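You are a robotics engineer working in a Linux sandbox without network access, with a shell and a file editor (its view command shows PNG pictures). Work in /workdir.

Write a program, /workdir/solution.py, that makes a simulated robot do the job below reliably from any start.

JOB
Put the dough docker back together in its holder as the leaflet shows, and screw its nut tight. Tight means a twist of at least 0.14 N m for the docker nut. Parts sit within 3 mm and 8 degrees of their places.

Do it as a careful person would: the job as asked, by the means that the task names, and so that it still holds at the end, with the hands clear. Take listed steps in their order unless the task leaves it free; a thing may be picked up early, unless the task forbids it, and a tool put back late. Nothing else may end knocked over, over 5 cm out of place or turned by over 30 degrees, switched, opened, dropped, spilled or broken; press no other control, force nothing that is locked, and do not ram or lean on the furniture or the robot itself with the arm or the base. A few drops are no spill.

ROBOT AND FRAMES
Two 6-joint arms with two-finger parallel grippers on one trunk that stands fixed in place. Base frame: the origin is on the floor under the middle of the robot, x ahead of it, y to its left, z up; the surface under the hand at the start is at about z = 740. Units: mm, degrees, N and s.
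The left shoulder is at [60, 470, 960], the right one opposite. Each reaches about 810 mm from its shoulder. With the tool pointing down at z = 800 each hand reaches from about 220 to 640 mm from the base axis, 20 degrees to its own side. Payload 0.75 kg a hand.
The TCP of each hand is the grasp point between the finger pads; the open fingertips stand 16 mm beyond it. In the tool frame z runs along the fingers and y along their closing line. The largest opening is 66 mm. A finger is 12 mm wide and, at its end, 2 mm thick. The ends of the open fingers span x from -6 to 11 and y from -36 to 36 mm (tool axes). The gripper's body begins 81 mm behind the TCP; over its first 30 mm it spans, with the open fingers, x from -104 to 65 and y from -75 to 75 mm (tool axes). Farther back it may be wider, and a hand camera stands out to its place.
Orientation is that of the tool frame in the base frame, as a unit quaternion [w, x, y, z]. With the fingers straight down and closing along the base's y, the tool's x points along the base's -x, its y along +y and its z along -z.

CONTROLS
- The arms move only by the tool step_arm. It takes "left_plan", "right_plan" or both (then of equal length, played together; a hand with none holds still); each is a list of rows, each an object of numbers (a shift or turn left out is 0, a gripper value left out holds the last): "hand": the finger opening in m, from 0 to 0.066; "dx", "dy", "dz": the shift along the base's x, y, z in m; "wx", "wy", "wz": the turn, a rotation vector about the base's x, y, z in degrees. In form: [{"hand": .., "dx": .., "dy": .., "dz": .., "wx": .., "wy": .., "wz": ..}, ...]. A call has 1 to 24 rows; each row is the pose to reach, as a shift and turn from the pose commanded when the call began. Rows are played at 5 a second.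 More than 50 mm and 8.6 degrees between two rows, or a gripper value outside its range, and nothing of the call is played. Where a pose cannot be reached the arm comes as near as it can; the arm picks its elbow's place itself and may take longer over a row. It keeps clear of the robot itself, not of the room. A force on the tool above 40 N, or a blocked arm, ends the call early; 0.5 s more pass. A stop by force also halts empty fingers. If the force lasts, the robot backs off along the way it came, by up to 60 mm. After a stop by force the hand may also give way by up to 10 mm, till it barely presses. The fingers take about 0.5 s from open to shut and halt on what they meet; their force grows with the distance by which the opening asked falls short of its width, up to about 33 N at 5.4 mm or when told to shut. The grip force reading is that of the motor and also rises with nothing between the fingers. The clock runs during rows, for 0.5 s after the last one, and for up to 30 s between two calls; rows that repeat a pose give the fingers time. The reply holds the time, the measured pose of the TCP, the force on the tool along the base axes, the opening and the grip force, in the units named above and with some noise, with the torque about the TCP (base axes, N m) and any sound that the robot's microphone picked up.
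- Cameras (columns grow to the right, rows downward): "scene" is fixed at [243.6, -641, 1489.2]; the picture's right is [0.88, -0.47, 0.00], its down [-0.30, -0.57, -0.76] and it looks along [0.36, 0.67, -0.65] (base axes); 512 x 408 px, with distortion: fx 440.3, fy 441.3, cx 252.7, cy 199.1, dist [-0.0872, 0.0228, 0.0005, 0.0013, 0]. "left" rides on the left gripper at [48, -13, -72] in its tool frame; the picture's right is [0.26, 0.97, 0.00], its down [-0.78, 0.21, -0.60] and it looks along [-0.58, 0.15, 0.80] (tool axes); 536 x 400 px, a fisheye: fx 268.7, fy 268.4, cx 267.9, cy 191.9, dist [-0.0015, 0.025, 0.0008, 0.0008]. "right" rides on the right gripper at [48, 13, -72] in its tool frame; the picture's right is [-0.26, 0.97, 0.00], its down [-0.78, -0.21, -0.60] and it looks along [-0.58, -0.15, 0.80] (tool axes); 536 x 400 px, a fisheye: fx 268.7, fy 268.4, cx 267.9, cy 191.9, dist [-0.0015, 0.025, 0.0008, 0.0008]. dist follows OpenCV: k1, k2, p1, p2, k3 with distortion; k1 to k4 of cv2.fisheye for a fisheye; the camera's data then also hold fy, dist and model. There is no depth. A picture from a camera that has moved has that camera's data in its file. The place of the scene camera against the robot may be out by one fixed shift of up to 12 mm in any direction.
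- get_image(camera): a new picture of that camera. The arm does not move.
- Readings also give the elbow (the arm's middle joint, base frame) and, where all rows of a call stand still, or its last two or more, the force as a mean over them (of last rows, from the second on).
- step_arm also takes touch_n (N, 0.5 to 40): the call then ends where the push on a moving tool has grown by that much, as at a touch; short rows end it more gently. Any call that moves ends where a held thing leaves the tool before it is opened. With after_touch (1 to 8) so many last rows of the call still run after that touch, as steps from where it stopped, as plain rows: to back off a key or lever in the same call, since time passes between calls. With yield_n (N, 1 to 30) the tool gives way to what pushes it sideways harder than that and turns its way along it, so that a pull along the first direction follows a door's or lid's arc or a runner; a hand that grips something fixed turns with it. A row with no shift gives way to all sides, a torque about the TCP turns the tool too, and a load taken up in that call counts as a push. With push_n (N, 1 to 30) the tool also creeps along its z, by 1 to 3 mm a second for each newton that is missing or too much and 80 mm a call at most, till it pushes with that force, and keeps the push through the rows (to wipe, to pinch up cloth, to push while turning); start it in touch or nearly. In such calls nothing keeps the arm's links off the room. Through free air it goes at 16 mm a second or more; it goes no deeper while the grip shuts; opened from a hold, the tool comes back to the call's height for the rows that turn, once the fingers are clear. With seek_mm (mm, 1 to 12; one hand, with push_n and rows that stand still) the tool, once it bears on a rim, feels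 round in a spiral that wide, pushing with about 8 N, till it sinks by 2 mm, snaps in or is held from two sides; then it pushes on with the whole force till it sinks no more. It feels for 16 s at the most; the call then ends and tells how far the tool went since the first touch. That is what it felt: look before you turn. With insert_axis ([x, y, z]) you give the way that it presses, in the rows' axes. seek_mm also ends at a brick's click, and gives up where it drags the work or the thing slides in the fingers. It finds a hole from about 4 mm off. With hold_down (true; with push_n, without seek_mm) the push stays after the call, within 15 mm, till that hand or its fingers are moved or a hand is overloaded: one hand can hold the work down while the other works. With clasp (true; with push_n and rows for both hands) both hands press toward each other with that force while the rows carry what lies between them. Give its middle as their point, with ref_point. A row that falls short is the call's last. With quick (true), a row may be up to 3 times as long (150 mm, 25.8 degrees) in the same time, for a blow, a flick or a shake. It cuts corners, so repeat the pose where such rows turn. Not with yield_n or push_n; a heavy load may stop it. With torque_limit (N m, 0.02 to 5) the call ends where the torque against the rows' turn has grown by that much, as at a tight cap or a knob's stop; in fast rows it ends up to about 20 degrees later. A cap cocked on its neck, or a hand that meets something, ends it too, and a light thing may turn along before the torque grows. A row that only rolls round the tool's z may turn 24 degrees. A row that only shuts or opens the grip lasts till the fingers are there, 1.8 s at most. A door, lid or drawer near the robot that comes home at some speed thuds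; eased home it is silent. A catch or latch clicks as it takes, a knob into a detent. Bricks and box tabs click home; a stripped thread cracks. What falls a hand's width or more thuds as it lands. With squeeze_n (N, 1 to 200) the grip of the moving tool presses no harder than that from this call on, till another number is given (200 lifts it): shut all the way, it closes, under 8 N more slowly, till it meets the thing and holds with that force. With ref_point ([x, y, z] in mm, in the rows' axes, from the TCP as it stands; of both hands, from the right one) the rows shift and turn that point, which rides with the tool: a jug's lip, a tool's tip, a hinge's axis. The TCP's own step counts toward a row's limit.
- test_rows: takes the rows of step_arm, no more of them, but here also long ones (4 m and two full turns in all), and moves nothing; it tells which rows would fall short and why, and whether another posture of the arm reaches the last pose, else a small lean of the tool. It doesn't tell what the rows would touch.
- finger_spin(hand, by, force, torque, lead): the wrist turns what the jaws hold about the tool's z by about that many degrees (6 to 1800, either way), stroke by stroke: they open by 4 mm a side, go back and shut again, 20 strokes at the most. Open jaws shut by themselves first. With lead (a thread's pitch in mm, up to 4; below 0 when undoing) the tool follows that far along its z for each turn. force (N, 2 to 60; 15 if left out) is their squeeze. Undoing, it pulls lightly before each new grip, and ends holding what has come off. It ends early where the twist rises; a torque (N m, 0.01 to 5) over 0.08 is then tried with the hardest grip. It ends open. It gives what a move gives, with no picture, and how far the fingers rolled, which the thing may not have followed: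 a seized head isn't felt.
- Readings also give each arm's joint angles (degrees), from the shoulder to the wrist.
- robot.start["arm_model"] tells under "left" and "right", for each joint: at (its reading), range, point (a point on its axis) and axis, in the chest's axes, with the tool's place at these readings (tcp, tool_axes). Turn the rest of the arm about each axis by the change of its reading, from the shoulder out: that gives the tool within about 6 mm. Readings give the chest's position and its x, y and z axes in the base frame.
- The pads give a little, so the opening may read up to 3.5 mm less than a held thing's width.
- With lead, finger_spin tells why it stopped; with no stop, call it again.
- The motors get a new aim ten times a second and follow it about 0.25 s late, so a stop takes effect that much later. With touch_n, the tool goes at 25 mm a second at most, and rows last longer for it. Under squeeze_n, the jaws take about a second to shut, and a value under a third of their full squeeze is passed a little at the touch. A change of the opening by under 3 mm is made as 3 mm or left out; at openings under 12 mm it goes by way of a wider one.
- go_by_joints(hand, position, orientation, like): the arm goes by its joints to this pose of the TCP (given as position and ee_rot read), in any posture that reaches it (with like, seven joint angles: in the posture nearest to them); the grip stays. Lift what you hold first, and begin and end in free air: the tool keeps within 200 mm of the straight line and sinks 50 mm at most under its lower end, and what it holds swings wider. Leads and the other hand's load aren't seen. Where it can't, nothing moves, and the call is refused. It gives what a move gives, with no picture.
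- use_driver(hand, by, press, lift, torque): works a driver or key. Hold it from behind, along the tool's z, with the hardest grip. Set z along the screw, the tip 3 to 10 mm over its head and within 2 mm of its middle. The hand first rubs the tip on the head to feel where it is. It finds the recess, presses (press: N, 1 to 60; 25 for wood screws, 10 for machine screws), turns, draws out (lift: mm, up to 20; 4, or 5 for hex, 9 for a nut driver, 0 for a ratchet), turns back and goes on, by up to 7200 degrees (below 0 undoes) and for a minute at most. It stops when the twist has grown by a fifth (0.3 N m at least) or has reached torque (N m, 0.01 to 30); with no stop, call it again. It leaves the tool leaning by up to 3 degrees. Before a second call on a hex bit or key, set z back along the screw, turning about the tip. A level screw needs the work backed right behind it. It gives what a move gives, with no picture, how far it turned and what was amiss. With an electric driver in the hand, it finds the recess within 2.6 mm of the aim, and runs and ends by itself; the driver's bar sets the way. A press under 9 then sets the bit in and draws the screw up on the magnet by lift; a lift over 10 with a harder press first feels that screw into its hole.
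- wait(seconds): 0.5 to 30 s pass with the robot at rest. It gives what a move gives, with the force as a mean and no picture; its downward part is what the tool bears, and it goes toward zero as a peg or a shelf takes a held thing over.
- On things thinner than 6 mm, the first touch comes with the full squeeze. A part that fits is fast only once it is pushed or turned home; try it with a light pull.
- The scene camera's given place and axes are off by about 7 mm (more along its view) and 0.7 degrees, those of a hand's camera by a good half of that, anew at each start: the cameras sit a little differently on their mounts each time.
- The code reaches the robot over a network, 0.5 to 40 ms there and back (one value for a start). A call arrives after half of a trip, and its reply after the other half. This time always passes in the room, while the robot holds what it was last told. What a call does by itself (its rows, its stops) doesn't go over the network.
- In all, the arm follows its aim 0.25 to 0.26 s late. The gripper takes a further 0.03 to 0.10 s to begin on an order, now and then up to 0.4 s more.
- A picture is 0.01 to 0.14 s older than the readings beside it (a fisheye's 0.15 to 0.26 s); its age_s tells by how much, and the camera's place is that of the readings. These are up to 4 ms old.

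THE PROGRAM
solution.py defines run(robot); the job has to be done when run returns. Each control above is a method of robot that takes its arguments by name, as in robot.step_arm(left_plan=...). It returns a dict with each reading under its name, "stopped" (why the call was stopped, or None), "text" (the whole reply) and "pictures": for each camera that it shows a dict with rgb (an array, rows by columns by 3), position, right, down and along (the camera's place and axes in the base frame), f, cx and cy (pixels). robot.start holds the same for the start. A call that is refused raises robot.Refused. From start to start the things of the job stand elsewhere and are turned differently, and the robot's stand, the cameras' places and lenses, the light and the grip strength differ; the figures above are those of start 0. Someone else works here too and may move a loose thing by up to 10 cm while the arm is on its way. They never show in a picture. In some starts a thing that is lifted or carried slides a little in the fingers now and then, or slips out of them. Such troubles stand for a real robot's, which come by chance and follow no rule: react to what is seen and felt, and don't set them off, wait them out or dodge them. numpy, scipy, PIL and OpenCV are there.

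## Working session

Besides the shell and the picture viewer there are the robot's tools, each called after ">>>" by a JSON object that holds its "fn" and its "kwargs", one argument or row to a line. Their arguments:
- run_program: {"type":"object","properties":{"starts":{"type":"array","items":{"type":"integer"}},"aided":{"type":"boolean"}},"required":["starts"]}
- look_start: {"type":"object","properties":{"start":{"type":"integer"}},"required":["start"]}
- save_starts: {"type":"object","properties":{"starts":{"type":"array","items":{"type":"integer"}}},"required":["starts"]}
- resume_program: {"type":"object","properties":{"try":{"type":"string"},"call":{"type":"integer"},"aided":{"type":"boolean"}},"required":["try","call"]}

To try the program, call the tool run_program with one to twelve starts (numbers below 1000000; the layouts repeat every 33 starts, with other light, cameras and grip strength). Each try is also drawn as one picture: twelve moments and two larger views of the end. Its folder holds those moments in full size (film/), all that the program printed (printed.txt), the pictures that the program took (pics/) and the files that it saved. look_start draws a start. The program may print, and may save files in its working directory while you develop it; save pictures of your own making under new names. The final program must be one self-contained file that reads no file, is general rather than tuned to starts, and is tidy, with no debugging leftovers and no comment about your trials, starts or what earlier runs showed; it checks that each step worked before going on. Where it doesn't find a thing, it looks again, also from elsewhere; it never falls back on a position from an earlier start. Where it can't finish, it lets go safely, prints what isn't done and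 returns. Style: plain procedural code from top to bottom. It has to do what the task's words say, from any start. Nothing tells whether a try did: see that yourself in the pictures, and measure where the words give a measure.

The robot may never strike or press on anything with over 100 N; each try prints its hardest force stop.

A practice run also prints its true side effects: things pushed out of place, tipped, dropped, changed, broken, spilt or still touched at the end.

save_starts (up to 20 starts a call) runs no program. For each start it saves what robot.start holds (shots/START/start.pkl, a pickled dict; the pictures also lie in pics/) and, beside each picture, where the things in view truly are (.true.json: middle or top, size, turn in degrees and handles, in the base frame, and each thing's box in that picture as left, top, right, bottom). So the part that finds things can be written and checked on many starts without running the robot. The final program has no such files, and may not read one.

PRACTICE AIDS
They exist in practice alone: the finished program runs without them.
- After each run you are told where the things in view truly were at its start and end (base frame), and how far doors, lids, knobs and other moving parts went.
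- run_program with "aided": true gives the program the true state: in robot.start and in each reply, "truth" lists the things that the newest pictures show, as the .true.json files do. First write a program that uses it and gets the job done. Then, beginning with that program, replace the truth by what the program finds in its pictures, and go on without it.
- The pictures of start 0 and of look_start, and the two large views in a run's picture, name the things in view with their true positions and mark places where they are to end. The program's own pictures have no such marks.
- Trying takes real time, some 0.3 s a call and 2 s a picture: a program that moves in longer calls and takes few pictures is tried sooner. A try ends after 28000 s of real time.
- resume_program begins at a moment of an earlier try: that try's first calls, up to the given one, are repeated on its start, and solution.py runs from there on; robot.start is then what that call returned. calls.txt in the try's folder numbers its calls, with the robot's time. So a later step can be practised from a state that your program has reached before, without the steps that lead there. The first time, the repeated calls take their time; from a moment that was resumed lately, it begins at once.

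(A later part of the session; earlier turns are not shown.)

```bash
cd /workdir && wc -l src/*.py && cat src/build.sh src/bx.sh && cat src/p0.py
```

```text
    33 src/devtail.py
   216 src/p0.py
   267 src/p1.py
   215 src/p1_old.py
   218 src/p1_v2.py
   237 src/p1_v3.py
   178 src/p2.py
   267 src/p3.py
   194 src/p4.py
     1 src/saved.py
     1 src/short.py
    17 src/x1.py
    50 src/x10.py
    58 src/x2.py
    28 src/x3.py
    43 src/x4.py
    17 src/x5.py
     7 src/x6.py
    54 src/x7.py
    13 src/x8.py
    47 src/x9.py
    35 src/xdrop.py
    16 src/xhard.py
    11 src/xs.py
  2223 total
cd /workdir/src; cat p0.py p1.py p2.py p3.py p4.py devtail.py > ../solution.py; python3 -c "import ast;ast.parse(open('../solution.py').read())"
cd /workdir/src; cat p0.py p1.py p2.py p3.py p4.py saved.py $1 devtail.py > ../solution.py; python3 -c "import ast;ast.parse(open('../solution.py').read())"
"""Reassemble the dough docker in its holder and screw its nut tight.

Only the left arm reaches over the axle, and only with a leaning tool. It works with its
camera above the fingertips. The right arm brings over the parts that lie too far for it.
Lengths are in mm, angles in degrees.
"""
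import cv2
import numpy as np
from scipy import ndimage
from scipy.optimize import least_squares
from scipy.spatial.transform import Rotation

TABLE = 740.0
UP = np.array([0.0, 0.0, 1.0])
ORDER = ["wheel", "spacer"] * 4 + ["wheel", "collar", "nut"]
WIDTH = {"wheel": 57.0, "spacer": 22.0, "collar": 25.0, "nut": 28.0}
BODY = {"wheel": 15.2, "spacer": 10.8, "collar": 12.5, "nut": 14.0}     # radius without pins
HEIGHT = {"wheel": 14.0, "spacer": 12.0, "collar": 9.0, "nut": 18.0}
BORE = {"wheel": 4.3, "spacer": 4.3, "collar": 4.3, "nut": 3.3}         # radius
GRIP = {"wheel": 8.0, "spacer": 1.5, "collar": 1.2, "nut": 1.5}         # fingertips over its underside
SHADES = {"wheel": (0.42, 0.45), "spacer": (-0.45, 1.3), "collar": (-0.12, 0.4), "nut": (-0.85, 0.42)}   # light, blue
RESTS = {"spacer": [(0, 6.0), (90, 11.0)],      # ways to lie: tilt of the axis, height of the body's middle
         "nut": [(0, 12.0), (47, 13.5), (90, 14.0), (180, 6.0)]}
PLATE = TABLE + 12
FLANGE = TABLE + 42         # top of the flange that the first wheel lies on
AXLE_TIP = TABLE + 179
AXLE_ALONG = 79.0           # from the middle of the holder
HOLDER_BOXES = np.array([   # opposite corners, from the holder's middle on the table
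    [(-132, -46, 0), (132, 46, 13)],        # plate
    [(0, -20, 0), (104, 20, 30)],           # socket
    [(-107, -24, 0), (-78, 24, 113)],       # post
    [(-128, -14, 89), (30, 14, 118)],       # handle
    [(19, -5, 0), (30, 5, 108)],            # rod
    [(74, -5, 0), (84, 5, 180)]])           # axle
JOINTS = [0, 1, 3, 4, 5, 6]
PLAY = np.array([0.1, 0.9, 0.3, 0.13, 0.15, 0.06])     # how far friction keeps a joint off its aim
OPEN = 66.0
SQUEEZE = 22.0              # N, to carry a part
TWIST = 0.2                 # N m, well over the 0.14 that count as tight
STROKES = 80                # at most, to screw the nut down
LOW_ELBOW = (300.7, 56.8)   # out and up from the shoulder, with that joint near its limit
FOREARM = 300.0
HOVER = 60.0                # height from which a part is looked at and to which it is lifted
FEEL = 9.0                  # how far below its reckoned level the table is felt for
DRAG = 55.0                 # how far a part is drawn out of a cramped place
TIPS = np.array([2.5, 0.0, 15.3])       # middle of the fingertips in the tool frame


# ---------------------------------------------------------------- geometry of the arms

def turn(vector):
    return cv2.Rodrigues(np.radians(np.asarray(vector, float)))[0]


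def turn_of(matrix):
    return Rotation.from_matrix(matrix).as_rotvec(degrees=True)


def unit(vector):
    return vector / (np.linalg.norm(vector) + 1e-9)


def apart(a, b):
    """Level distance between points."""
    return np.linalg.norm(np.asarray(a)[..., :2] - np.asarray(b)[..., :2], axis=-1)


def new_arm(start, side):
    model = start["arm_model"][side]
    chest, axes = np.array(start["chest position"]), np.array(start["chest axes"])
    hinges = np.array(model["axis"])[JOINTS] @ axes
    arm = {
        "side": side,
        "pivots": np.array(model["point"])[JOINTS] @ axes + chest,
        "hinges": hinges / np.linalg.norm(hinges, axis=1, keepdims=True),
        "zero": np.array(model["at"])[JOINTS],
        "range": np.array(model["range"])[JOINTS],
        "tcp": np.array(model["tcp"]) @ axes + chest,
        "axes": Rotation.from_matrix((np.array(model["tool_axes"]) @ axes).T).as_matrix(),
        "roll": 180.0 if side == "left" else 0.0,
        "offset": np.zeros(6),      # true joint angles less their readings
        "mount": np.zeros(6),       # shift of the camera on the hand, and its turn about the fingertips
        "play": np.zeros(6),        # commanded joint angles less their readings
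        "load": None,               # the part in the hand: kind, lean, and its top in the tool frame
    }
    note(arm, start)
    return arm


def forward(arm, joints):
    """Place and axes of the tool at these joint readings, and their Jacobian."""
    rot, shift, hinges, pivots = np.eye(3), np.zeros(3), [], []
    for hinge, pivot, angle in zip(arm["hinges"], arm["pivots"], joints + arm["offset"] - arm["zero"]):
        hinges.append(rot @ hinge)
        pivots.append(rot @ pivot + shift)
        step = turn(hinge * angle)
        shift = shift + rot @ (pivot - step @ pivot)
        rot = rot @ step
    point = rot @ arm["tcp"] + shift
    jacobian = np.vstack([np.radians(np.cross(hinges, point - np.array(pivots))).T, np.array(hinges).T])
    return point, rot @ arm["axes"], jacobian


def inverse(arm, point, axes, joints):
    """Joint readings for a pose, found from the given ones; None where there are none."""
    for _ in range(40):
        now, now_axes, jacobian = forward(arm, joints)
        error = np.r_[point - now, turn_of(axes @ now_axes.T)]
        if np.abs(error).max() < 0.01:
            return joints
        step = np.linalg.solve(jacobian.T @ jacobian + 1e-4 * np.eye(6), jacobian.T @ error)
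        joints = joints + step * min(1.0, 20.0 / np.abs(step).max())
    return None


def note(arm, reply):
    """Take an arm's readings from a reply."""
    side = arm["side"]
    joints = np.array(reply[side + "_joint angles"])[JOINTS]
    axes = Rotation.from_quat(np.roll(reply[side + "_ee_rot"], -1)).as_matrix()
    point, coarse, jacobian = forward(dict(arm, offset=0), joints)
    error = np.r_[reply[side + "_position"] - point, turn_of(axes @ coarse.T)]
    arm["joints"] = joints + np.linalg.solve(jacobian.T @ jacobian + 0.3 * np.eye(6), jacobian.T @ error)
    arm["gap"] = reply[side + "_finger_gap"]


def pose(arm):
    return forward(arm, arm["joints"])[:2]


def bearing(arm, point):
    """Direction of a point from the arm's shoulder."""
    x, y = point[:2] - arm["pivots"][0, :2]
    return np.degrees(np.arctan2(y, x))


def leaning(arm, heading, lean):
    """Tool axes with the fingers leaning from straight down toward a heading, closing level."""
    return turn(heading * UP) @ turn([0, -lean, 0]) @ turn(arm["roll"] * UP) @ np.diag([-1.0, 1.0, -1.0])


def route(arm, joints, point, axes, step):
    """Joint readings along a sweep about the shoulder to a pose; None if it is out of reach."""
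    shoulder = arm["pivots"][0]
    start, start_axes, _ = forward(arm, joints)
    first, last = bearing(arm, start), bearing(arm, point)
    near, far = turn(-first * UP) @ (start - shoulder), turn(-last * UP) @ (point - shoulder)
    local = turn(-first * UP) @ start_axes
    swing = turn_of(turn(-last * UP) @ axes @ local.T)
    count = int(max(np.linalg.norm(point - start) / step, (np.linalg.norm(swing) + abs(last - first)) / 5.5)) + 1
    path = [joints]
    for share in np.arange(1, count + 1) / count:
        about = turn((first + share * (last - first)) * UP)
        joints = inverse(arm, shoulder + about @ (near + share * (far - near)),
                         about @ turn(share * swing) @ local, joints)
        if joints is None or np.any(joints < arm["range"][:, 0] + 2) or np.any(joints > arm["range"][:, 1] - 2):
            return None
        path += list(np.linspace(path[-1], joints, 2 + int(np.abs(joints - path[-1]).max() / 10))[1:])
    return path[1:]


# ---------------------------------------------------------------- moving

def follow(robot, arm, path, gap=None, rest=2, pressing=False, **options):
    """Move through joint readings, leading each moving joint by its play. Returns the last reply."""
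    path = np.array(path)
    lead = PLAY * np.clip(np.diff(path, axis=0, prepend=[arm["joints"]]) / 0.12, -1, 1)
    aims = list(path + lead) + [path[-1] + lead[-1]] + [path[-1]] * (rest - 1)
    aim = arm["joints"] + arm["play"]
    for first in range(0, len(aims), 24):
        origin, origin_axes, _ = forward(dict(arm, offset=0), aim)
        rows = []
        for aim in aims[first:first + 24]:
            point, axes, _ = forward(dict(arm, offset=0), aim)
            values = np.r_[(point - origin) / 1000, turn_of(axes @ origin_axes.T)]
            rows.append(dict(zip(("dx", "dy", "dz", "wx", "wy", "wz"), values.tolist())))
            if gap is not None:
                rows[-1]["hand"] = float(gap) / 1000
        reply = robot.step_arm(**{arm["side"] + "_plan": rows}, **options)
        note(arm, reply)
        if reply["stopped"]:
            arm["play"] = np.zeros(6)
            return reply
    arm["play"] = (aim - arm["joints"]) * (1.0 if pressing else 0.5)
    return reply


def move(robot, arm, point, axes=None, step=24.0, **options):
    """Move the tool to a pose. Returns the reply, or None if the pose is out of reach."""
    path = route(arm, arm["joints"], np.asarray(point, float), pose(arm)[1] if axes is None else axes, step)
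    return path and follow(robot, arm, path, **options)


def settle(robot, arm, point, axes, within=0.8, tries=4):
    """Trim the tool's place without the shoulder, whose play is too large for fine work."""
    for _ in range(tries):
        now, now_axes, jacobian = forward(arm, arm["joints"])
        if apart(point, now) < within and abs(point[2] - now[2]) < 4:
            return
        if np.linalg.norm(point - now) > 9:
            move(robot, arm, point, axes, step=6)
            continue
        weight = np.array([1, 1, 0.15, 0.6, 0.6, 0.6])
        jacobian = jacobian * weight[:, None] * [1, 0, 1, 1, 1, 1]
        error = weight * np.r_[point - now, turn_of(axes @ now_axes.T)]
        step = np.linalg.solve(jacobian.T @ jacobian + 0.02 * np.eye(6), jacobian.T @ error)
        follow(robot, arm, [arm["joints"] + step * share for share in (0.5, 1.0)])


def set_gap(robot, arm, gap, **options):
    """Work the fingers while the arm's aim stays as it is."""
    reply = robot.step_arm(**{arm["side"] + "_plan": [{"hand": float(gap) / 1000}] * 3}, **options)
    note(arm, reply)
    return reply
```

```bash
cd /workdir && cat src/p1.py
```

```text
# ---------------------------------------------------------------- pictures

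def new_view(arm, picture):
    """A hand camera's picture, with its colours measured against the table's wood."""
    logs = np.log(cv2.GaussianBlur(picture["rgb"].astype(np.float32), (0, 0), 0.7) + 8)
    light = logs[..., 1]
    blue, green = logs[..., 2] - logs[..., 0], light - (logs[..., 0] + logs[..., 2]) / 2
    wood = (blue < -0.27) & (light > np.log(70)) & (light < logs[..., 0])
    if wood.sum() < 500:
        wood = light > np.median(light)
    point, axes, _ = forward(dict(arm, offset=0), arm["joints"])
    camera = Rotation.from_matrix(np.column_stack([picture[key] for key in ("right", "down", "along")]))
    view = {key: picture[key] for key in ("f", "fy", "cx", "cy", "dist")}
    view.update(side=arm["side"], joints=arm["joints"], gap=arm["gap"],
                seat=(picture["position"] - point) @ axes, seat_axes=axes.T @ camera.as_matrix(),
                blue=blue - np.median(blue[wood]), green=np.pad(green[1:-1, 1:-1] - np.median(green[wood]), 1),
                light=np.pad(light[1:-1, 1:-1] - np.median(light[wood]), 1, constant_values=-3))
    return posed(arm, view)


def posed(arm, view):
    """The view with its camera where the arm's calibration puts it."""
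    point, axes, _ = forward(arm, view["joints"])
    tipped = axes @ turn(arm["mount"][3:])
    return dict(view, tool=point, tool_axes=axes, axes=tipped @ view["seat_axes"],
                eye=point + axes @ TIPS + tipped @ (view["seat"] + arm["mount"][:3] - TIPS))


def look(robot, arm):
    return new_view(arm, robot.get_image(camera=arm["side"])["pictures"][arm["side"]])


def bend(view, angle):
    return 1 + sum(k * angle ** (2 * n + 2) for n, k in enumerate(view["dist"][:4]))


def project(view, points):
    x, y, z = np.moveaxis((points - view["eye"]) @ view["axes"], -1, 0)
    radius = np.hypot(x, y) + 1e-9
    angle = np.arctan2(radius, z)
    scale = angle * bend(view, angle) / radius
    return np.stack([view["f"] * x * scale + view["cx"], view["fy"] * y * scale + view["cy"]], -1)


def rays(view, pixels):
    x, y = (pixels[..., 0] - view["cx"]) / view["f"], (pixels[..., 1] - view["cy"]) / view["fy"]
    angle = radius = np.hypot(x, y) + 1e-9
    for _ in range(6):
        angle = radius / bend(view, angle)
    scale = np.sin(angle) / radius
    return np.stack([x * scale, y * scale, np.cos(angle)], -1) @ view["axes"].T


def on_level(view, pixels, level):
    way = rays(view, pixels)
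    return view["eye"] + way * ((level - view["eye"][2]) / np.minimum(way[..., 2], -1e-3))[..., None]


def sample(image, pixels):
    return ndimage.map_coordinates(image, [pixels[..., 1], pixels[..., 0]], order=1, mode="nearest")


def colours(view, points):
    """Lightness and tints at points in space."""
    pixels = project(view, points)
    return np.stack([sample(view[key], pixels) for key in ("light", "blue", "green")], -1)


def is_wood(view, points):
    light, blue, _ = np.moveaxis(colours(view, points), -1, 0)
    return (np.abs(blue) < 0.15) & (light > -0.8)


def circle(count):
    angles = np.arange(count) * 2 * np.pi / count
    return np.column_stack([np.cos(angles), np.sin(angles), np.zeros(count)])


def find_edges(view, points, along, outward, reach, contrast):
    """Search across an outline for the best contrast: found pixels, their normals and strengths."""
    pixels = project(view, points)
    tangent = project(view, points + 0.1 * along) - pixels
    normal = tangent[:, ::-1] * [1, -1] / np.linalg.norm(tangent, axis=1, keepdims=True)
    normal *= np.sign(((project(view, points + 0.1 * outward) - pixels) * normal).sum(1, keepdims=True))
    steps = np.arange(-reach, reach + 0.01, 0.25)
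    line = pixels[:, None] + steps[:, None] * normal[:, None]
    score = contrast(line - 0.8 * normal[:, None], line + 0.8 * normal[:, None])
    best = score.argmax(1)
    strength = np.clip(score.max(1), 0, None) * (best > 0) * (best < len(steps) - 1)
    return pixels + steps[best, None] * normal, normal, strength


def finger_outline(gap):
    """Points on the fingers' edges in the tool frame, with each edge's direction and outer side."""
    half = gap / 2 + 0.4
    edges = [((-2.5, half, 15.3), (-17.3, half + 3.7, -34.7), (-1, 0, 0), np.linspace(0.06, 0.9, 14)),
             ((-2.5, half, 15.3), (7.5, half, 15.3), (0, 0, 1), np.linspace(0.25, 0.75, 5)),
             ((7.5, half + 2.1, 15.3), (15.0, half + 11.8, -14.7), (0, 1, 0), np.linspace(0.1, 0.9, 10))]
    rows = []
    for mirror in ([1, 1, 1], [1, -1, 1]):
        for *ends, shares in edges:
            start, end, outward = np.array(ends) * mirror
            rows += [(start + s * (end - start), (end - start) / np.linalg.norm(end - start), outward) for s in shares]
    return np.moveaxis(np.array(rows), 1, 0)


def fit_mount(arm, views):
    """Find how far the camera sits from its given place on the hand, from where the fingers show."""
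    def in_tool(view, shift):
        return dict(view, eye=view["seat"] + shift, axes=view["seat_axes"])

    for reach in (22, 12, 5, 3):
        found = []
        for view in views:
            light = np.exp(view["light"])
            outline = finger_outline(view["gap"])
            found.append((view, outline[0], *find_edges(
                in_tool(view, arm["mount"][:3]), *outline, reach,
                lambda inner, outer: (sample(light, outer) - sample(light, inner)) * (sample(light, inner) < 0.6))))

        def misfit(shift):
            return np.concatenate([((project(in_tool(view, shift), points) - pixels) * normal).sum(1) * (strength > 0.2)
                                   for view, points, pixels, normal, strength in found] + [0.2 * shift])

        arm["mount"][:3] = least_squares(misfit, arm["mount"][:3], loss="cauchy", f_scale=max(1.0, reach / 6)).x


def edge_score(view, middles, outline, outward, band):
    """How well an outline, set at each of these middles, runs along a change of colour: 0 to 1."""
    inner, outer = (colours(view, middles[:, None] + outline + side * band * outward) for side in (-1, 1))
    change = np.linalg.norm((outer - inner) * [1, 1.5, 1.5], axis=-1)
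    return (change / (change + 0.3)).mean(1)


def fit_part(view, kind, top, span=4.0, rise=0.0):
    """Find the middle of a part's top within span, and rise along the view, of a guess; and a score."""
    top, ring, bore = np.array(top, float), circle(36), circle(12)
    to_eye = view["eye"] - top
    rim = ring * BODY[kind]
    if kind in ("spacer", "nut"):
        rim -= np.outer(ring @ to_eye > BODY[kind], HEIGHT[kind] * UP)
    outline, outward = np.vstack([rim, bore * BORE[kind]]), np.vstack([ring, bore])
    band = 0.9 * np.linalg.norm(to_eye) / view["f"]
    step, lift = max(0.6, band), 3.0
    for _ in range(3):
        level, up = (size * np.arange(-(limit // size), limit // size + 1) for limit, size in ((span, step), (rise, lift)))
        x, y, z = (grid.reshape(-1, 1) for grid in np.meshgrid(level, level, up))
        tops = top + x * [1, 0, 0] + y * [0, 1, 0] + z * to_eye / to_eye[2]
        score = edge_score(view, tops, outline, outward, max(band, 0.7 * step))
        top = tops[score.argmax()]
        span, step, rise, lift = step, step / 2.9, min(rise, lift), lift / 2.9
    return top, score.max()


def fit_lie(view, part):
    """How a spacer or the nut lies, by its outline: the axis's tilt, the heading that it tilts to, and the place."""
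    kind, floor = part["kind"], part["top"][2] - HEIGHT[part["kind"]]
    middle = np.r_[part["top"][:2], floor + 10]
    to_eye = unit(view["eye"] - middle)
    across = unit(np.cross(to_eye, [0, 1, 0]))
    grid = np.stack(np.mgrid[-30:31, -30:31], -1) @ np.array([across, np.cross(to_eye, across)])
    light, blue, _ = np.moveaxis(colours(view, middle + grid), -1, 0)
    body, brass = blue > 0.8 if kind == "spacer" else (light < -0.3) & (blue > 0.1), blue < -0.35

    def outline(axis, radius, half, shift):
        side = unit(np.cross(axis, to_eye))
        up, points = np.cross(to_eye, side), grid[10:-10, 10:-10] - shift * axis
        chord = radius ** 2 - (points @ side) ** 2
        return (chord > 0) & (np.abs(points @ up) < half * abs(axis @ up) + abs(axis @ to_eye) * np.sqrt(np.abs(chord)))

    def cover(mask, shape):
        return cv2.matchTemplate((2.0 * mask - 1).astype(np.float32), shape.astype(np.float32), cv2.TM_CCORR)

    fits = []
    for tilt, height in RESTS[kind]:
        for heading in range(0, 360, 6) if tilt % 180 else [0]:
            axis = turn(heading * UP) @ turn([0, tilt, 0]) @ UP
            head, boss = outline(axis, BODY[kind], 6, 0), outline(axis, 7, 3, -9) & (kind == "nut")
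            head, boss = (head, boss & ~head) if axis @ to_eye > 0 else (head & ~boss, boss)
            scores = cover(body, head) + cover(brass, boss)
            spot = middle + grid[20:-20, 20:-20].reshape(-1, 3)[scores.argmax()]
            spot += to_eye * (floor + height - spot[2]) / to_eye[2]
            fits.append((scores.max(), tilt, heading, np.r_[spot[:2], part["top"][2]]))
    return fits


def find_blobs(view):
    """Patches of the parts' colours, and of the spacers' blue alone: kind, ray and angular size of each."""
    light, blue = view["light"], view["blue"]
    green = ndimage.binary_opening(view["green"] > 0.2)
    things = ((blue > 0.2) & ~ndimage.binary_dilation(green, iterations=3)) | (light < -1.0)
    for mask in (things, ~green & (blue > 0.85)):
        count, labels, stats, _ = cv2.connectedComponentsWithStats(mask.astype(np.uint8))
        areas = stats[:, cv2.CC_STAT_AREA]
        for label in np.flatnonzero((areas > 25) & (areas < 30000)):
            rows, columns = np.nonzero(labels == label)
            ways = rays(view, np.column_stack([columns, rows]))
            way = ways.mean(0) / np.linalg.norm(ways.mean(0))
            across = np.cross(way, UP + [1e-6, 0, 0])
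            across /= np.linalg.norm(across)
            tint, shade = np.median(blue[rows, columns]), np.median(light[rows, columns])
            if way[2] < -0.45 and tint > 0.2:
                yield ("spacer" if tint > 0.58 else "nut" if shade < -0.42 else "wheel", way,
                       np.ptp(ways @ across), np.ptp(ways @ np.cross(across, way)))


def find_parts(view, holder=None):
    """The loose parts in a view, on the table or the holder's plate, as dicts with kind, top and range."""
    parts = []
    for kind, way, wide, tall in find_blobs(view):
        def at(level):
            return view["eye"] + way * (level - view["eye"][2]) / way[2]

        floor = PLATE if holder and off_plate(holder, at(PLATE + 6)) == 0 else TABLE
        distance = np.linalg.norm(at(floor + 8) - view["eye"])
        wide, tall = wide * distance, tall * distance
        kind = "collar" if kind == "wheel" and wide < 38 else kind
        if not 0.7 < wide / WIDTH[kind] < 1.3 or tall > 1.4 * WIDTH[kind]:
            continue
        guess = at(floor + HEIGHT[kind] * (1.0 if kind == "collar" else 0.55))
        top, quality = fit_part(view, kind, np.r_[guess[:2], floor + HEIGHT[kind]])
        around = top + circle(24) * (WIDTH[kind] / 2 + 9)
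        bare = is_wood(view, around)
        if holder:
            bare |= colours(view, around)[:, 2] > 0.2
            quality *= room_for(holder, [], np.linspace(top - 3 * UP, view["eye"], 80)).min() > 1
        if quality > 0.3 and bare.mean() > 0.5 and all(apart(top, part["top"]) > BODY[kind] for part in parts):
            parts.append({"kind": kind, "top": top, "range": distance, "pixel": project(view, top), "q": quality, "bare": bare.mean()})
    return parts


def fit_offsets(arms, views):
    """Find the joints' offsets that make all views agree on where the parts lie. Returns the scatter."""
    views = [(view, parts) for view, parts in zip(views, map(find_parts, views)) if parts]
    owner = np.array([n for n, (_, parts) in enumerate(views) for _ in parts])
    kinds, ranges = (np.array([part[key] for _, parts in views for part in parts]) for key in ("kind", "range"))
    sides = np.array([views[n][0]["side"] for n in owner])

    def places(offsets):
        for arm, values in zip(arms.values(), offsets.reshape(2, 9)):
            arm["offset"], arm["mount"][3:] = values[:6], values[6:]
        return np.vstack([on_level(posed(arms[view["side"]], view), np.array([part["pixel"] for part in parts]),
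                                   np.array([part["top"][2] for part in parts])) for view, parts in views])[:, :2]

    offsets = np.concatenate([np.r_[arm["offset"], arm["mount"][3:]] for arm in arms.values()])
    spread = np.tile([1, 0.5, 0.5, 3, 2, 3, 0.5, 0.5, 0.5], 2)
    for gate, across_arms in ((40, False), (20, False), (25, True), (10, True), (6, True)):
        points = places(offsets)
        steps = (points[:, None] - points)[(sides[:, None] < sides) & (kinds[:, None] == kinds)]
        if gate == 25 and len(steps):       # the most common step from the right arm's places to the left's
            votes = (apart(steps[:, None], steps) < 12).sum(1) * (np.linalg.norm(steps, axis=1) < 200)
            points[sides == "right"] += steps[votes.argmax()]
        gaps = apart(points[:, None], points) + 1e3 * (kinds[:, None] != kinds)
        nearest = np.column_stack([gaps[:, owner == n].min(1) for n in range(len(views))])[:, owner] == gaps
        a, b = np.nonzero(nearest & nearest.T & (gaps < gate) & (owner[:, None] < owner)
                          & (across_arms | (sides[:, None] == sides)))
        weight = 300 / np.hypot(ranges[a], ranges[b])[:, None]

        def misfit(values):
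            points = places(values)
            return np.r_[((points[a] - points[b]) * weight).ravel(), values / spread]

        offsets = least_squares(misfit, offsets, loss="soft_l1", f_scale=gate / 6, max_nfev=8).x
    points = places(offsets)
    return np.median(apart(points[a], points[b])) if len(a) > 20 else np.inf
```

```bash
cd /workdir && cat src/p2.py
```

```text
# ---------------------------------------------------------------- the holder and its axle

def find_holder(views):
    """The holder's middle and axes (x from the handle toward the axle), or None."""
    x, y = np.mgrid[250:850:2.0, -500:500:2.0]
    plate = np.stack([x, y, np.full_like(x, TABLE + 10)], -1)
    green, wood = np.zeros(x.shape, int), np.zeros(x.shape, int)
    for view in views:
        green += sample(view["green"], project(view, plate)) > 0.17
        wood += is_wood(view, plate)
    mask = cv2.morphologyEx((green > 3 * wood).astype(np.uint8), cv2.MORPH_OPEN, np.ones((5, 5)))
    count, labels, stats, _ = cv2.connectedComponentsWithStats(mask)
    if count < 2:
        return None
    cells = plate[labels == 1 + stats[1:, cv2.CC_STAT_AREA].argmax()]
    corners = cv2.boxPoints(cv2.minAreaRect(cells[:, :2].astype(np.float32))).astype(float)
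    short, long = sorted((corners[1] - corners[0], corners[2] - corners[1]), key=np.linalg.norm)
    if not (75 < np.linalg.norm(short) < 110 and 240 < np.linalg.norm(long) < 285):
        return None
    middle, along = np.r_[corners.mean(0), TABLE], np.r_[long / np.linalg.norm(long), 0]

    def handle_light(way):
        handle = middle + np.outer(np.linspace(-70, -20, 9), way) + 104 * UP
        return sum(sample(view["light"], project(view, handle)).sum() for view in views)

    along = min((along, -along), key=handle_light)
    return {"middle": middle, "axes": np.column_stack([along, np.cross(UP, along), UP]),
            "axle": middle + AXLE_ALONG * along, "level": FLANGE}


def fit_flange(view, axle):
    """Fit the round flange at the axle's foot: its middle on the table and a quality of 0 to 1."""
    middle, ring, green = axle + (FLANGE - TABLE) * UP, circle(40), view["green"]
    for reach in (9, 5, 2, 1):
        scale = view["f"] / np.linalg.norm(view["eye"] - middle)
        pixels, _, weight = find_edges(view, middle + 10 * ring, np.cross(UP, ring), ring, max(2.0, reach * scale),
                                       lambda inner, outer: sample(green, outer) - sample(green, inner))
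        edge = on_level(view, pixels, FLANGE)[weight > 0.06]
        if len(edge) < 12:
            return axle, 0.0
        fit = least_squares(lambda p: np.r_[apart(edge, p) - p[2], p[2] - 10], [*middle[:2], 10], loss="cauchy", f_scale=0.5)
        middle[:2] = fit.x[:2]
    return np.r_[middle[:2], TABLE], np.sum(np.abs(fit.fun[:-1]) < 0.8) / len(ring)


def find_tip(view, guess, span):
    """The axle's tip near a guess: a plain disc inside a chamfer. Returns it with its contrast."""
    tip, ring = np.r_[guess[:2], AXLE_TIP], circle(32)
    inside = np.vstack([circle(6) * 0.7, circle(12) * 1.4])
    for span, step in ((span, 0.25), (0.3, 0.06)):
        x, y = np.mgrid[-span:span + 0.01:step, -span:span + 0.01:step]
        tips = (tip + np.stack([x, y, 0 * x], -1)).reshape(-1, 1, 3)
        score = -4 * np.linalg.norm(colours(view, tips + inside).std(1), axis=-1)
        for radius, below in ((2.1, 0.0), (3.0, 1.0)):
            inner, outer = (colours(view, tips - below * UP + ring * (radius + d)) for d in (-0.3, 0.3))
            score += np.minimum(np.linalg.norm(outer - inner, axis=-1), 0.3).mean(1)
        tip = tips[score.argmax(), 0]
    return tip, score.max()


# ---------------------------------------------------------------- planning grasps

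def off_plate(holder, points):
    """Level distance of points from the holder's plate."""
    local = (points - holder["middle"]) @ holder["axes"]
    return apart(local, np.clip(local, *HOLDER_BOXES[0]))


def room_for(holder, parts, points):
    """Distance of each point from the holder, the wheels on its axle and these parts."""
    local = (points - holder["middle"]) @ holder["axes"]
    distances = [np.linalg.norm(local - np.clip(local, *box), axis=1) for box in HOLDER_BOXES]
    columns = [(part["top"], WIDTH[part["kind"]] / 2) for part in parts]
    columns.append((np.r_[holder["axle"][:2], holder["level"]], WIDTH["wheel"] / 2 if holder["level"] > FLANGE else 11))
    distances += [np.hypot(np.maximum(apart(points, top) - radius, 0), np.maximum(points[:, 2] - top[2], 0))
                  for top, radius in columns]
    return np.min(distances, axis=0)


def clearance(arm, point, axes, gap, holder, parts):
    """Least distance of the hand and its load, as spheres, from the table, the holder and these parts."""
    low = [(x, side * (gap / 2 + y), z, radius) for side in (-1, 1)
           for x, y, z, radius in ((2.5, 1, 10, 6), (2, 5, -10, 12), (2, 11, -42, 21))]
    if arm["load"]:
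        kind, top = arm["load"]["kind"], arm["load"]["top"]
        low += [(*(top + (spot * (WIDTH[kind] / 2 - 7) - HEIGHT[kind] / 2 * UP) @ axes), 9) for spot in circle(8)]
    high = [(0, y, -90, 18) for y in (-62, -32, 0, 32, 62)]
    high += [(48, -13 if arm["side"] == "left" else 13, -76, 20), (-80, 0, -116, 29), (0, 0, -125, 38), (0, 0, -190, 42)]
    spheres = np.array(low + high)
    centres = point + spheres[:, :3] @ axes.T
    over_table = np.r_[np.full(len(low), np.inf), centres[len(low):, 2] - TABLE]
    return (np.minimum(over_table, room_for(holder, parts, centres)) - spheres[:, 3]).min()


def spare_reach(arm, point, axes):
    """How much farther out the wrist could go from a low pose."""
    wrist = point - 200 * axes[:, 2] - arm["pivots"][1]
    return FOREARM - np.hypot(np.hypot(*wrist[:2]) - LOW_ELBOW[0], wrist[2] - LOW_ELBOW[1])


def tips_at(arm, spot, axes):
    """Where the tool must be for the low ends of the pads to stand on both sides of a spot."""
    ahead = np.cross(axes[:, 1], UP) * (1 if arm["roll"] == 0 else -1)
    corner = TIPS + [5 if arm["roll"] == 0 else -5, 0, 0]
    lean = np.degrees(np.arccos(-axes[2, 2]))
    return spot - axes @ corner - np.interp(lean, [26, 41], [2.0, -1.5]) * ahead


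def grip_point(arm, part, axes):
    return tips_at(arm, part["top"] + (GRIP[part["kind"]] - HEIGHT[part["kind"]]) * UP, axes)


def opening(kind):
    return 2 * BODY[kind] + 20


def plan_grip(world, arm, part):
    """The best (score, heading, lean) to grip a part at; None if the arm has no way to."""
    left, on_plate = arm["side"] == "left", part["top"][2] - HEIGHT[part["kind"]] > TABLE + 6
    others = [other for other in world["parts"] if other is not part and apart(other["top"], part["top"]) < 220]
    toward, plans = bearing(arm, part["top"]), []
    swings = np.arange(14, 65, 8) if left else np.arange(-70, 71, 10)
    if "pins" in part:      # a wheel is taken by its hub, each fingertip in the notch between two pins
        swings = np.unique(((swings + toward - part["pins"]) // 30) * 30 + 15 + part["pins"] - toward)
    for swing in swings[swings > 6] if left else swings:
        for lean in (26, 29, 32, 35, 40) if left else (10, 18, 25, 30, 34, 38, 41):
            axes = leaning(arm, toward + swing, lean)
            points = grip_point(arm, part, axes) + np.outer([4 * on_plate, 25, HOVER], UP)
            spare = spare_reach(arm, points[0] - FEEL * UP, axes)
            if spare < 2:
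                continue
            room = min(clearance(arm, point, axes, opening(part["kind"]), world["holder"], others) for point in points)
            if room > 2:
                score = min(room, 18) - 0.06 * abs(swing - 28 * left) - 0.2 * lean - 0.4 * max(15 - spare, 0)
                plans.append((score, toward + swing, lean))
    return max(plans, default=None)


def corner_at(spot, axes):
    """Where the tool must be for the lowest corner of the shut fingertips to be at a spot."""
    corners = (TIPS + [(x, y, 0) for x in (-5, 5) for y in (-2, 2)]) @ axes.T
    return spot - corners[corners[:, 2].argmin()]


def plan_drag(world, arm, part):
    """The best (axes, way) for a fingertip to draw a part out to where it can be gripped, or None."""
    holder, others = world["holder"], [other for other in world["parts"] if other is not part]
    kind, top, ways, poses = part["kind"], part["top"], [], []
    for way in circle(12):
        rooms = room_for(holder, others, top + np.outer(np.linspace(0, DRAG, 6), way))
        moved = {"kind": kind, "top": np.r_[(top + DRAG * way)[:2], TABLE + HEIGHT[kind]]}
        if rooms.min() > min(rooms[0] - 1, WIDTH[kind] / 2 + 3) and off_plate(holder, moved["top"]) > WIDTH[kind] / 2 + 5:
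            plan = plan_grip(dict(world, parts=others), arm, moved)
            ways += [(plan[0] - 0.1 * apart(moved["top"], arm["pivots"][0]), way)] if plan else []
    if not ways:
        return None
    way = max(ways, key=lambda choice: choice[0])[1]
    for swing, lean, roll in np.mgrid[-30:51:4, 35:61:5, -160:161:10].reshape(3, -1).T:
        axes = leaning(arm, bearing(arm, top) + swing, lean) @ turn(roll * UP)
        points = corner_at(top, axes) + np.array([30 * UP, 0 * UP, DRAG * way])
        spare = min(spare_reach(arm, point - 7 * UP, axes) for point in points[1:])
        if spare > 3:
            room = min(clearance(arm, point, axes, gap, holder, others) for point, gap in zip(points, (opening(kind), 0, 0)))
            poses += [(min(room, 16) + 0.3 * min(spare, 15) + 4 * axes[2, 0] - 0.1 * lean, axes)] if room > 0 else []
    for _, axes in sorted(poses, key=lambda choice: -choice[0])[:40]:
        joints = route(arm, arm["joints"], corner_at(top + 30 * UP, axes), axes, 40)
        if joints and route(arm, joints[-1], corner_at(top + DRAG * way - 7 * UP, axes), axes, 20):
            return axes, way
    return None


def pin_heading(view, top):
    """Direction of one of a wheel's twelve pins."""
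    angles = np.arange(180) * 2 * np.pi / 180
    light = sum(sample(view["blue"], project(view, top - 7 * UP + circle(180) * radius)) for radius in (20, 22, 24))
    return np.degrees(np.angle(np.sum(light * np.exp(12j * angles)))) / 12
```

```bash
cd /workdir && cat src/p3.py
```

```text
# ---------------------------------------------------------------- looking over the table

STATIONS = {    # place of the tool, heading and lean; each arm rests at its last station
    "right": [((380, -230, 1000), 30, 0), ((520, -250, 940), 10, 0), ((400, -160, 900), 65, 10),
              ((400, -330, 880), 20, 20), ((330, -380, 950), 15, 10)],
    "left": [((400, 170, 1020), 80, 0), ((440, -10, 990), -25, 28), ((550, 50, 980), -20, 28),
             ((610, 270, 950), 0, 28), ((500, 440, 980), 0, 40), ((400, 440, 980), 30, 40),
             ((420, 230, 880), -5, 28), ((440, 230, 950), -10, 28)]}


def survey(robot, world, shift):
    """Pictures from all stations, each moved by a shift."""
    views = []
    for side, stations in STATIONS.items():
        arm = world["arms"][side]
        for point, heading, lean in stations:
            if travel(robot, world, arm, np.add(point, shift), leaning(arm, heading, lean), gap=OPEN):
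                views.append(look(robot, arm))
    return views


def remember(world, view):
    """Update the list of loose parts: forget those where bare wood shows, and note those seen."""
    parts, holder = world["parts"], world["holder"]
    parts[:] = [part for part in parts if np.linalg.norm(part["top"] - view["eye"]) > 420
                or not is_wood(view, part["top"] + circle(12) * 0.7 * BODY[part["kind"]]).all()]
    for seen in find_parts(view, holder):
        known = next((part for part in parts if apart(part["top"], seen["top"]) < 20), None)
        if known is None:
            parts.append(seen)
        elif seen["range"] < max(1.1 * known["range"], 220):
            known.update(seen)


def missing(world, kinds):
    return [kind for kind in WIDTH if sum(part["kind"] == kind for part in world["parts"]) < kinds.count(kind)]


def get_bearings(robot, world):
    """Calibrate both arms on the table's things, and find the holder and the parts."""
    arms, views = world["arms"], []
    for shift in ((0, 0, 0), (-40, -45, 10), (-30, 55, 10)):
        views += survey(robot, world, shift)
        for side, arm in arms.items():
            fit_mount(arm, [view for view in views if view["side"] == side])
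        scatter = fit_offsets(arms, [posed(arms[view["side"]], view) for view in views])
        views = [posed(arms[view["side"]], view) for view in views]
        world["holder"], world["parts"] = find_holder(views) if scatter < 3 else None, []
        if world["holder"]:
            for view in views:
                remember(world, view)
            if not missing(world, ORDER):
                break
    return world["holder"] is not None


def search(robot, world, kind):
    """Look over the table again, from other places too, till a part of this kind is known."""
    for shift in ((0, 0, 0), (-40, -45, 10), (-30, 55, 10), (-120, 0, 20)):
        for side, stations in STATIONS.items():
            arm = world["arms"][side]
            for point, heading, lean in stations[1:]:
                if travel(robot, world, arm, np.add(point, shift), leaning(arm, heading, lean), gap=OPEN):
                    remember(world, look(robot, arm))
        if not missing(world, [kind]):
            return


def travel(robot, world, arm, point, axes, gap=None):
    """Go to a pose by the lowest way that keeps clear of things. Returns whether it got there."""
    start, start_axes = pose(arm)
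    point, shoulder = np.asarray(point, float), arm["pivots"][0]

    def raised(spot, level, radius):
        return np.r_[shoulder[:2] + (spot - shoulder)[:2] * min(1, radius / apart(spot, shoulder)), max(spot[2], level)]

    def room(joints):
        if world["holder"] is None:
            return np.inf
        return clearance(arm, *forward(arm, joints)[:2], max(arm["gap"], gap or 0), world["holder"], world["parts"])

    ways = [[]] + [[(raised(start, level, radius), start_axes), (raised(point, level, radius), axes)][keep]
                   for level in (830, 900, 985) for radius in (700, 600, 520)
                   for keep in (slice(0, 1), slice(1, 2), slice(0, 2))]
    best, best_margin = None, -np.inf
    for way in ways:
        path = [arm["joints"]]
        for goal in way + [(point, axes)]:
            leg = route(arm, path[-1], *goal, step=22)
            if leg is None:
                break
            path += leg
        else:
            rooms, steps = np.array([room(joints) for joints in path]), np.arange(len(path))
            wanted = np.minimum(24, np.minimum(rooms[0] + 4 * steps, rooms[-1] + 4 * steps[::-1]) - 3)
            if (rooms - wanted).min() > best_margin:
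                best, best_margin = path[1:], (rooms - wanted).min()
            if best_margin >= 0:
                break
    return best_margin > -12 and not follow(robot, arm, best, gap=gap)["stopped"]


def park(robot, world, arm):
    point, heading, lean = STATIONS[arm["side"]][-1]
    return apart(pose(arm)[0], point) < 30 or travel(robot, world, arm, point, leaning(arm, heading, lean))


# ---------------------------------------------------------------- picking up and setting down

def holding(arm):
    """Whether the fingers are still as far apart as their load is wide."""
    if arm["load"] and not -4.5 < arm["gap"] - 2 * BODY[arm["load"]["kind"]] < 1.5:
        arm["load"] = None
    return arm["load"] is not None


def let_go(robot, arm, kind):
    set_gap(robot, arm, opening(kind))
    arm["load"] = None


def lower(robot, arm, point, axes):
    """Come down to a pose close over the table without leaning on it. Returns whether it got there."""
    settle(robot, arm, point + (pose(arm)[0][2] - point[2]) * UP, axes, within=1.2)
    reply = move(robot, arm, point + 4 * UP, axes, step=4, touch_n=15)
    for _ in range(3):
        if reply is None or reply["stopped"] or pose(arm)[0][2] < point[2] + 1.3:
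            break
        reply = move(robot, arm, point, axes, step=2, touch_n=15)
    if reply and reply[arm["side"] + "_wrist_force"][2] > 10:
        move(robot, arm, pose(arm)[0] + 1.0 * UP, axes)
    return pose(arm)[0][2] < point[2] + 3.5


def feel_table(robot, arm, part, eye, axes):
    """Touch the table on both sides of a part, and go to where that height puts the part on the line of sight."""
    point, top = grip_point(arm, part, axes), part["top"]
    reply = move(robot, arm, point - FEEL * UP, axes, step=2.5, touch_n=10)
    rise = np.clip(pose(arm)[0][2] - point[2] + 1.0, -FEEL, 3)
    DBG.setdefault('feel', []).append([arm['side'], part['kind'], top, pose(arm)[0] - point, reply and reply['stopped'], reply and reply[arm['side'] + '_wrist_force'], len(LOG)])
    shift = (eye - top) * rise / (eye - top)[2]
    reply = move(robot, arm, point + shift, axes, step=2)
    DBG['feel'][-1] += [shift, pose(arm)[0] - point - shift, reply and reply[arm['side'] + '_wrist_force']]
    return top + shift


def refit_load(view, arm):
    """Measure again where the held part sits in the fingers."""
    load = arm["load"]
    guess = view["tool"] + view["tool_axes"] @ load["top"]
    top, _ = fit_part(view, load["kind"], guess, span=7, rise=12)
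    if abs(top[2] - guess[2]) < 5:      # apparent size tells the height only roughly
        top, _ = fit_part(view, load["kind"], guess, span=7)
    load["top"] = (top - view["tool"]) @ view["tool_axes"]


def pick(robot, world, arm, part):
    """Take a part off the table. Returns whether the hand holds it."""
    kind = part["kind"]
    for height in (HOVER, 24):
        plan = plan_grip(world, arm, part)
        if plan is None:
            return False
        aimed, axes = part["top"], leaning(arm, *plan[1:])
        if not travel(robot, world, arm, grip_point(arm, part, axes) + height * UP, axes, gap=opening(kind)):
            return False
        view = look(robot, arm)
        remember(world, view)
        part["top"], _ = fit_part(view, kind, part["top"], span=6)
        if not any(part is other for other in world["parts"]) or apart(part["top"], aimed) > 12:
            return False
        if kind == "wheel":
            part["pins"] = pin_heading(view, part["top"])
    point = grip_point(arm, part, axes)
    if lower(robot, arm, point, axes):
        top = part["top"] if kind == "wheel" else feel_table(robot, arm, part, view["eye"], axes)
        set_gap(robot, arm, 0, squeeze_n=SQUEEZE)
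        arm["load"] = {"kind": kind, "lean": plan[2], "top": (top - pose(arm)[0]) @ pose(arm)[1]}
    if holding(arm):
        world["parts"][:] = [other for other in world["parts"] if other is not part]
    else:
        let_go(robot, arm, kind)
    move(robot, arm, point + 45 * UP, axes, step=12)
    return holding(arm)


def free_spot(world):
    """A clear place on the table that both arms reach well."""
    x, y = np.mgrid[330:471:10.0, -50:131:10.0]
    spots = np.column_stack([x.ravel(), y.ravel(), np.full(x.size, TABLE)])
    rooms = [off_plate(world["holder"], spots) - 30]
    rooms += [apart(spots, part["top"]) - WIDTH[part["kind"]] / 2 for part in world["parts"]]
    return spots[np.argmax(np.minimum(np.min(rooms, axis=0), 65) - 0.08 * apart(spots, [420, 20]))]


def set_down(robot, world, arm):
    """Put the held part on a free spot and note where it lies."""
    kind, lean = arm["load"]["kind"], arm["load"]["lean"]
    part = {"kind": kind, "top": free_spot(world) + HEIGHT[kind] * UP, "range": np.inf}
    axes = leaning(arm, bearing(arm, part["top"]) + 25 * (arm["side"] == "left"), lean)
    point = part["top"] - axes @ arm["load"]["top"]
    if travel(robot, world, arm, point + 40 * UP, axes) and holding(arm):
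        move(robot, arm, point + 20 * UP, axes, step=8)
        lower(robot, arm, point - 0.5 * UP, axes)
        world["parts"].append(part)
    let_go(robot, arm, kind)
    move(robot, arm, pose(arm)[0] + HOVER * UP, step=12)
    remember(world, look(robot, arm))


def drag(robot, world, arm, part):
    """Press a fingertip on a part that lies too cramped for a grip, and draw it out."""
    kind, (axes, way) = part["kind"], plan_drag(world, arm, part)
    if travel(robot, world, arm, corner_at(part["top"] + 30 * UP, axes), axes, gap=opening(kind)):
        part["top"], _ = fit_part(look(robot, arm), kind, part["top"], span=9)
        point = corner_at(part["top"] - 3 * way, axes)
        move(robot, arm, point + 10 * UP, axes, step=5, gap=0, squeeze_n=SQUEEZE)
        settle(robot, arm, point + 10 * UP, axes, within=1.5)
        down = route(arm, arm["joints"], point - 7 * UP, axes, 3)
        along = down and route(arm, down[-1], point - 7 * UP + DRAG * way, axes, 5)
        if along:
            follow(robot, arm, down + along)
            part.update(top=np.r_[(part["top"] + DRAG * way)[:2], TABLE + HEIGHT[kind]], range=np.inf)
        move(robot, arm, pose(arm)[0] + 20 * UP, step=8)


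def best_action(world, parts):
    """The most promising (action, arm, part) to get at one of these parts, or None."""
    choices = []
    for action, planner in ((pick, plan_grip), (drag, plan_drag)):
        for part in parts:
            for side, arm in world["arms"].items():
                plan, tries = planner(world, arm, part), part.setdefault("tries", []).count((action.__name__, side))
                if plan:
                    score = plan[0] + 12 * (side == "left") if action is pick else -3
                    choices.append((score - 8 * tries, action, arm, part))
        if any(choice[0] > -3 for choice in choices):
            break
    return max(choices, key=lambda choice: choice[0])[1:] if choices else None


def fetch(robot, world, kind):
    """Get a part of this kind into the left hand, by way of the right one where it lies too far."""
    left, right = world["arms"]["left"], world["arms"]["right"]
    for _ in range(12):
        if missing(world, [kind]):
            search(robot, world, kind)
        wanted = [part for part in world["parts"] if part["kind"] == kind]
        in_the_way = [part for part in world["parts"] if any(apart(part["top"], other["top"]) < 90 for other in wanted)]
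        choice = best_action(world, wanted) or best_action(world, in_the_way)
        if choice is None:
            return False
        action, arm, part = choice
        park(robot, world, right if arm is left else left)
        action(robot, world, arm, part)
        if not holding(arm):
            part["tries"].append((action.__name__, arm["side"]))
            part.pop("pins", None)
            move(robot, arm, np.r_[pose(arm)[0][:2], max(pose(arm)[0][2], TABLE + 80)], gap=OPEN)
            remember(world, look(robot, arm))
        elif arm is left and part["kind"] == kind:
            return True
        else:
            set_down(robot, world, arm)
    return False
```

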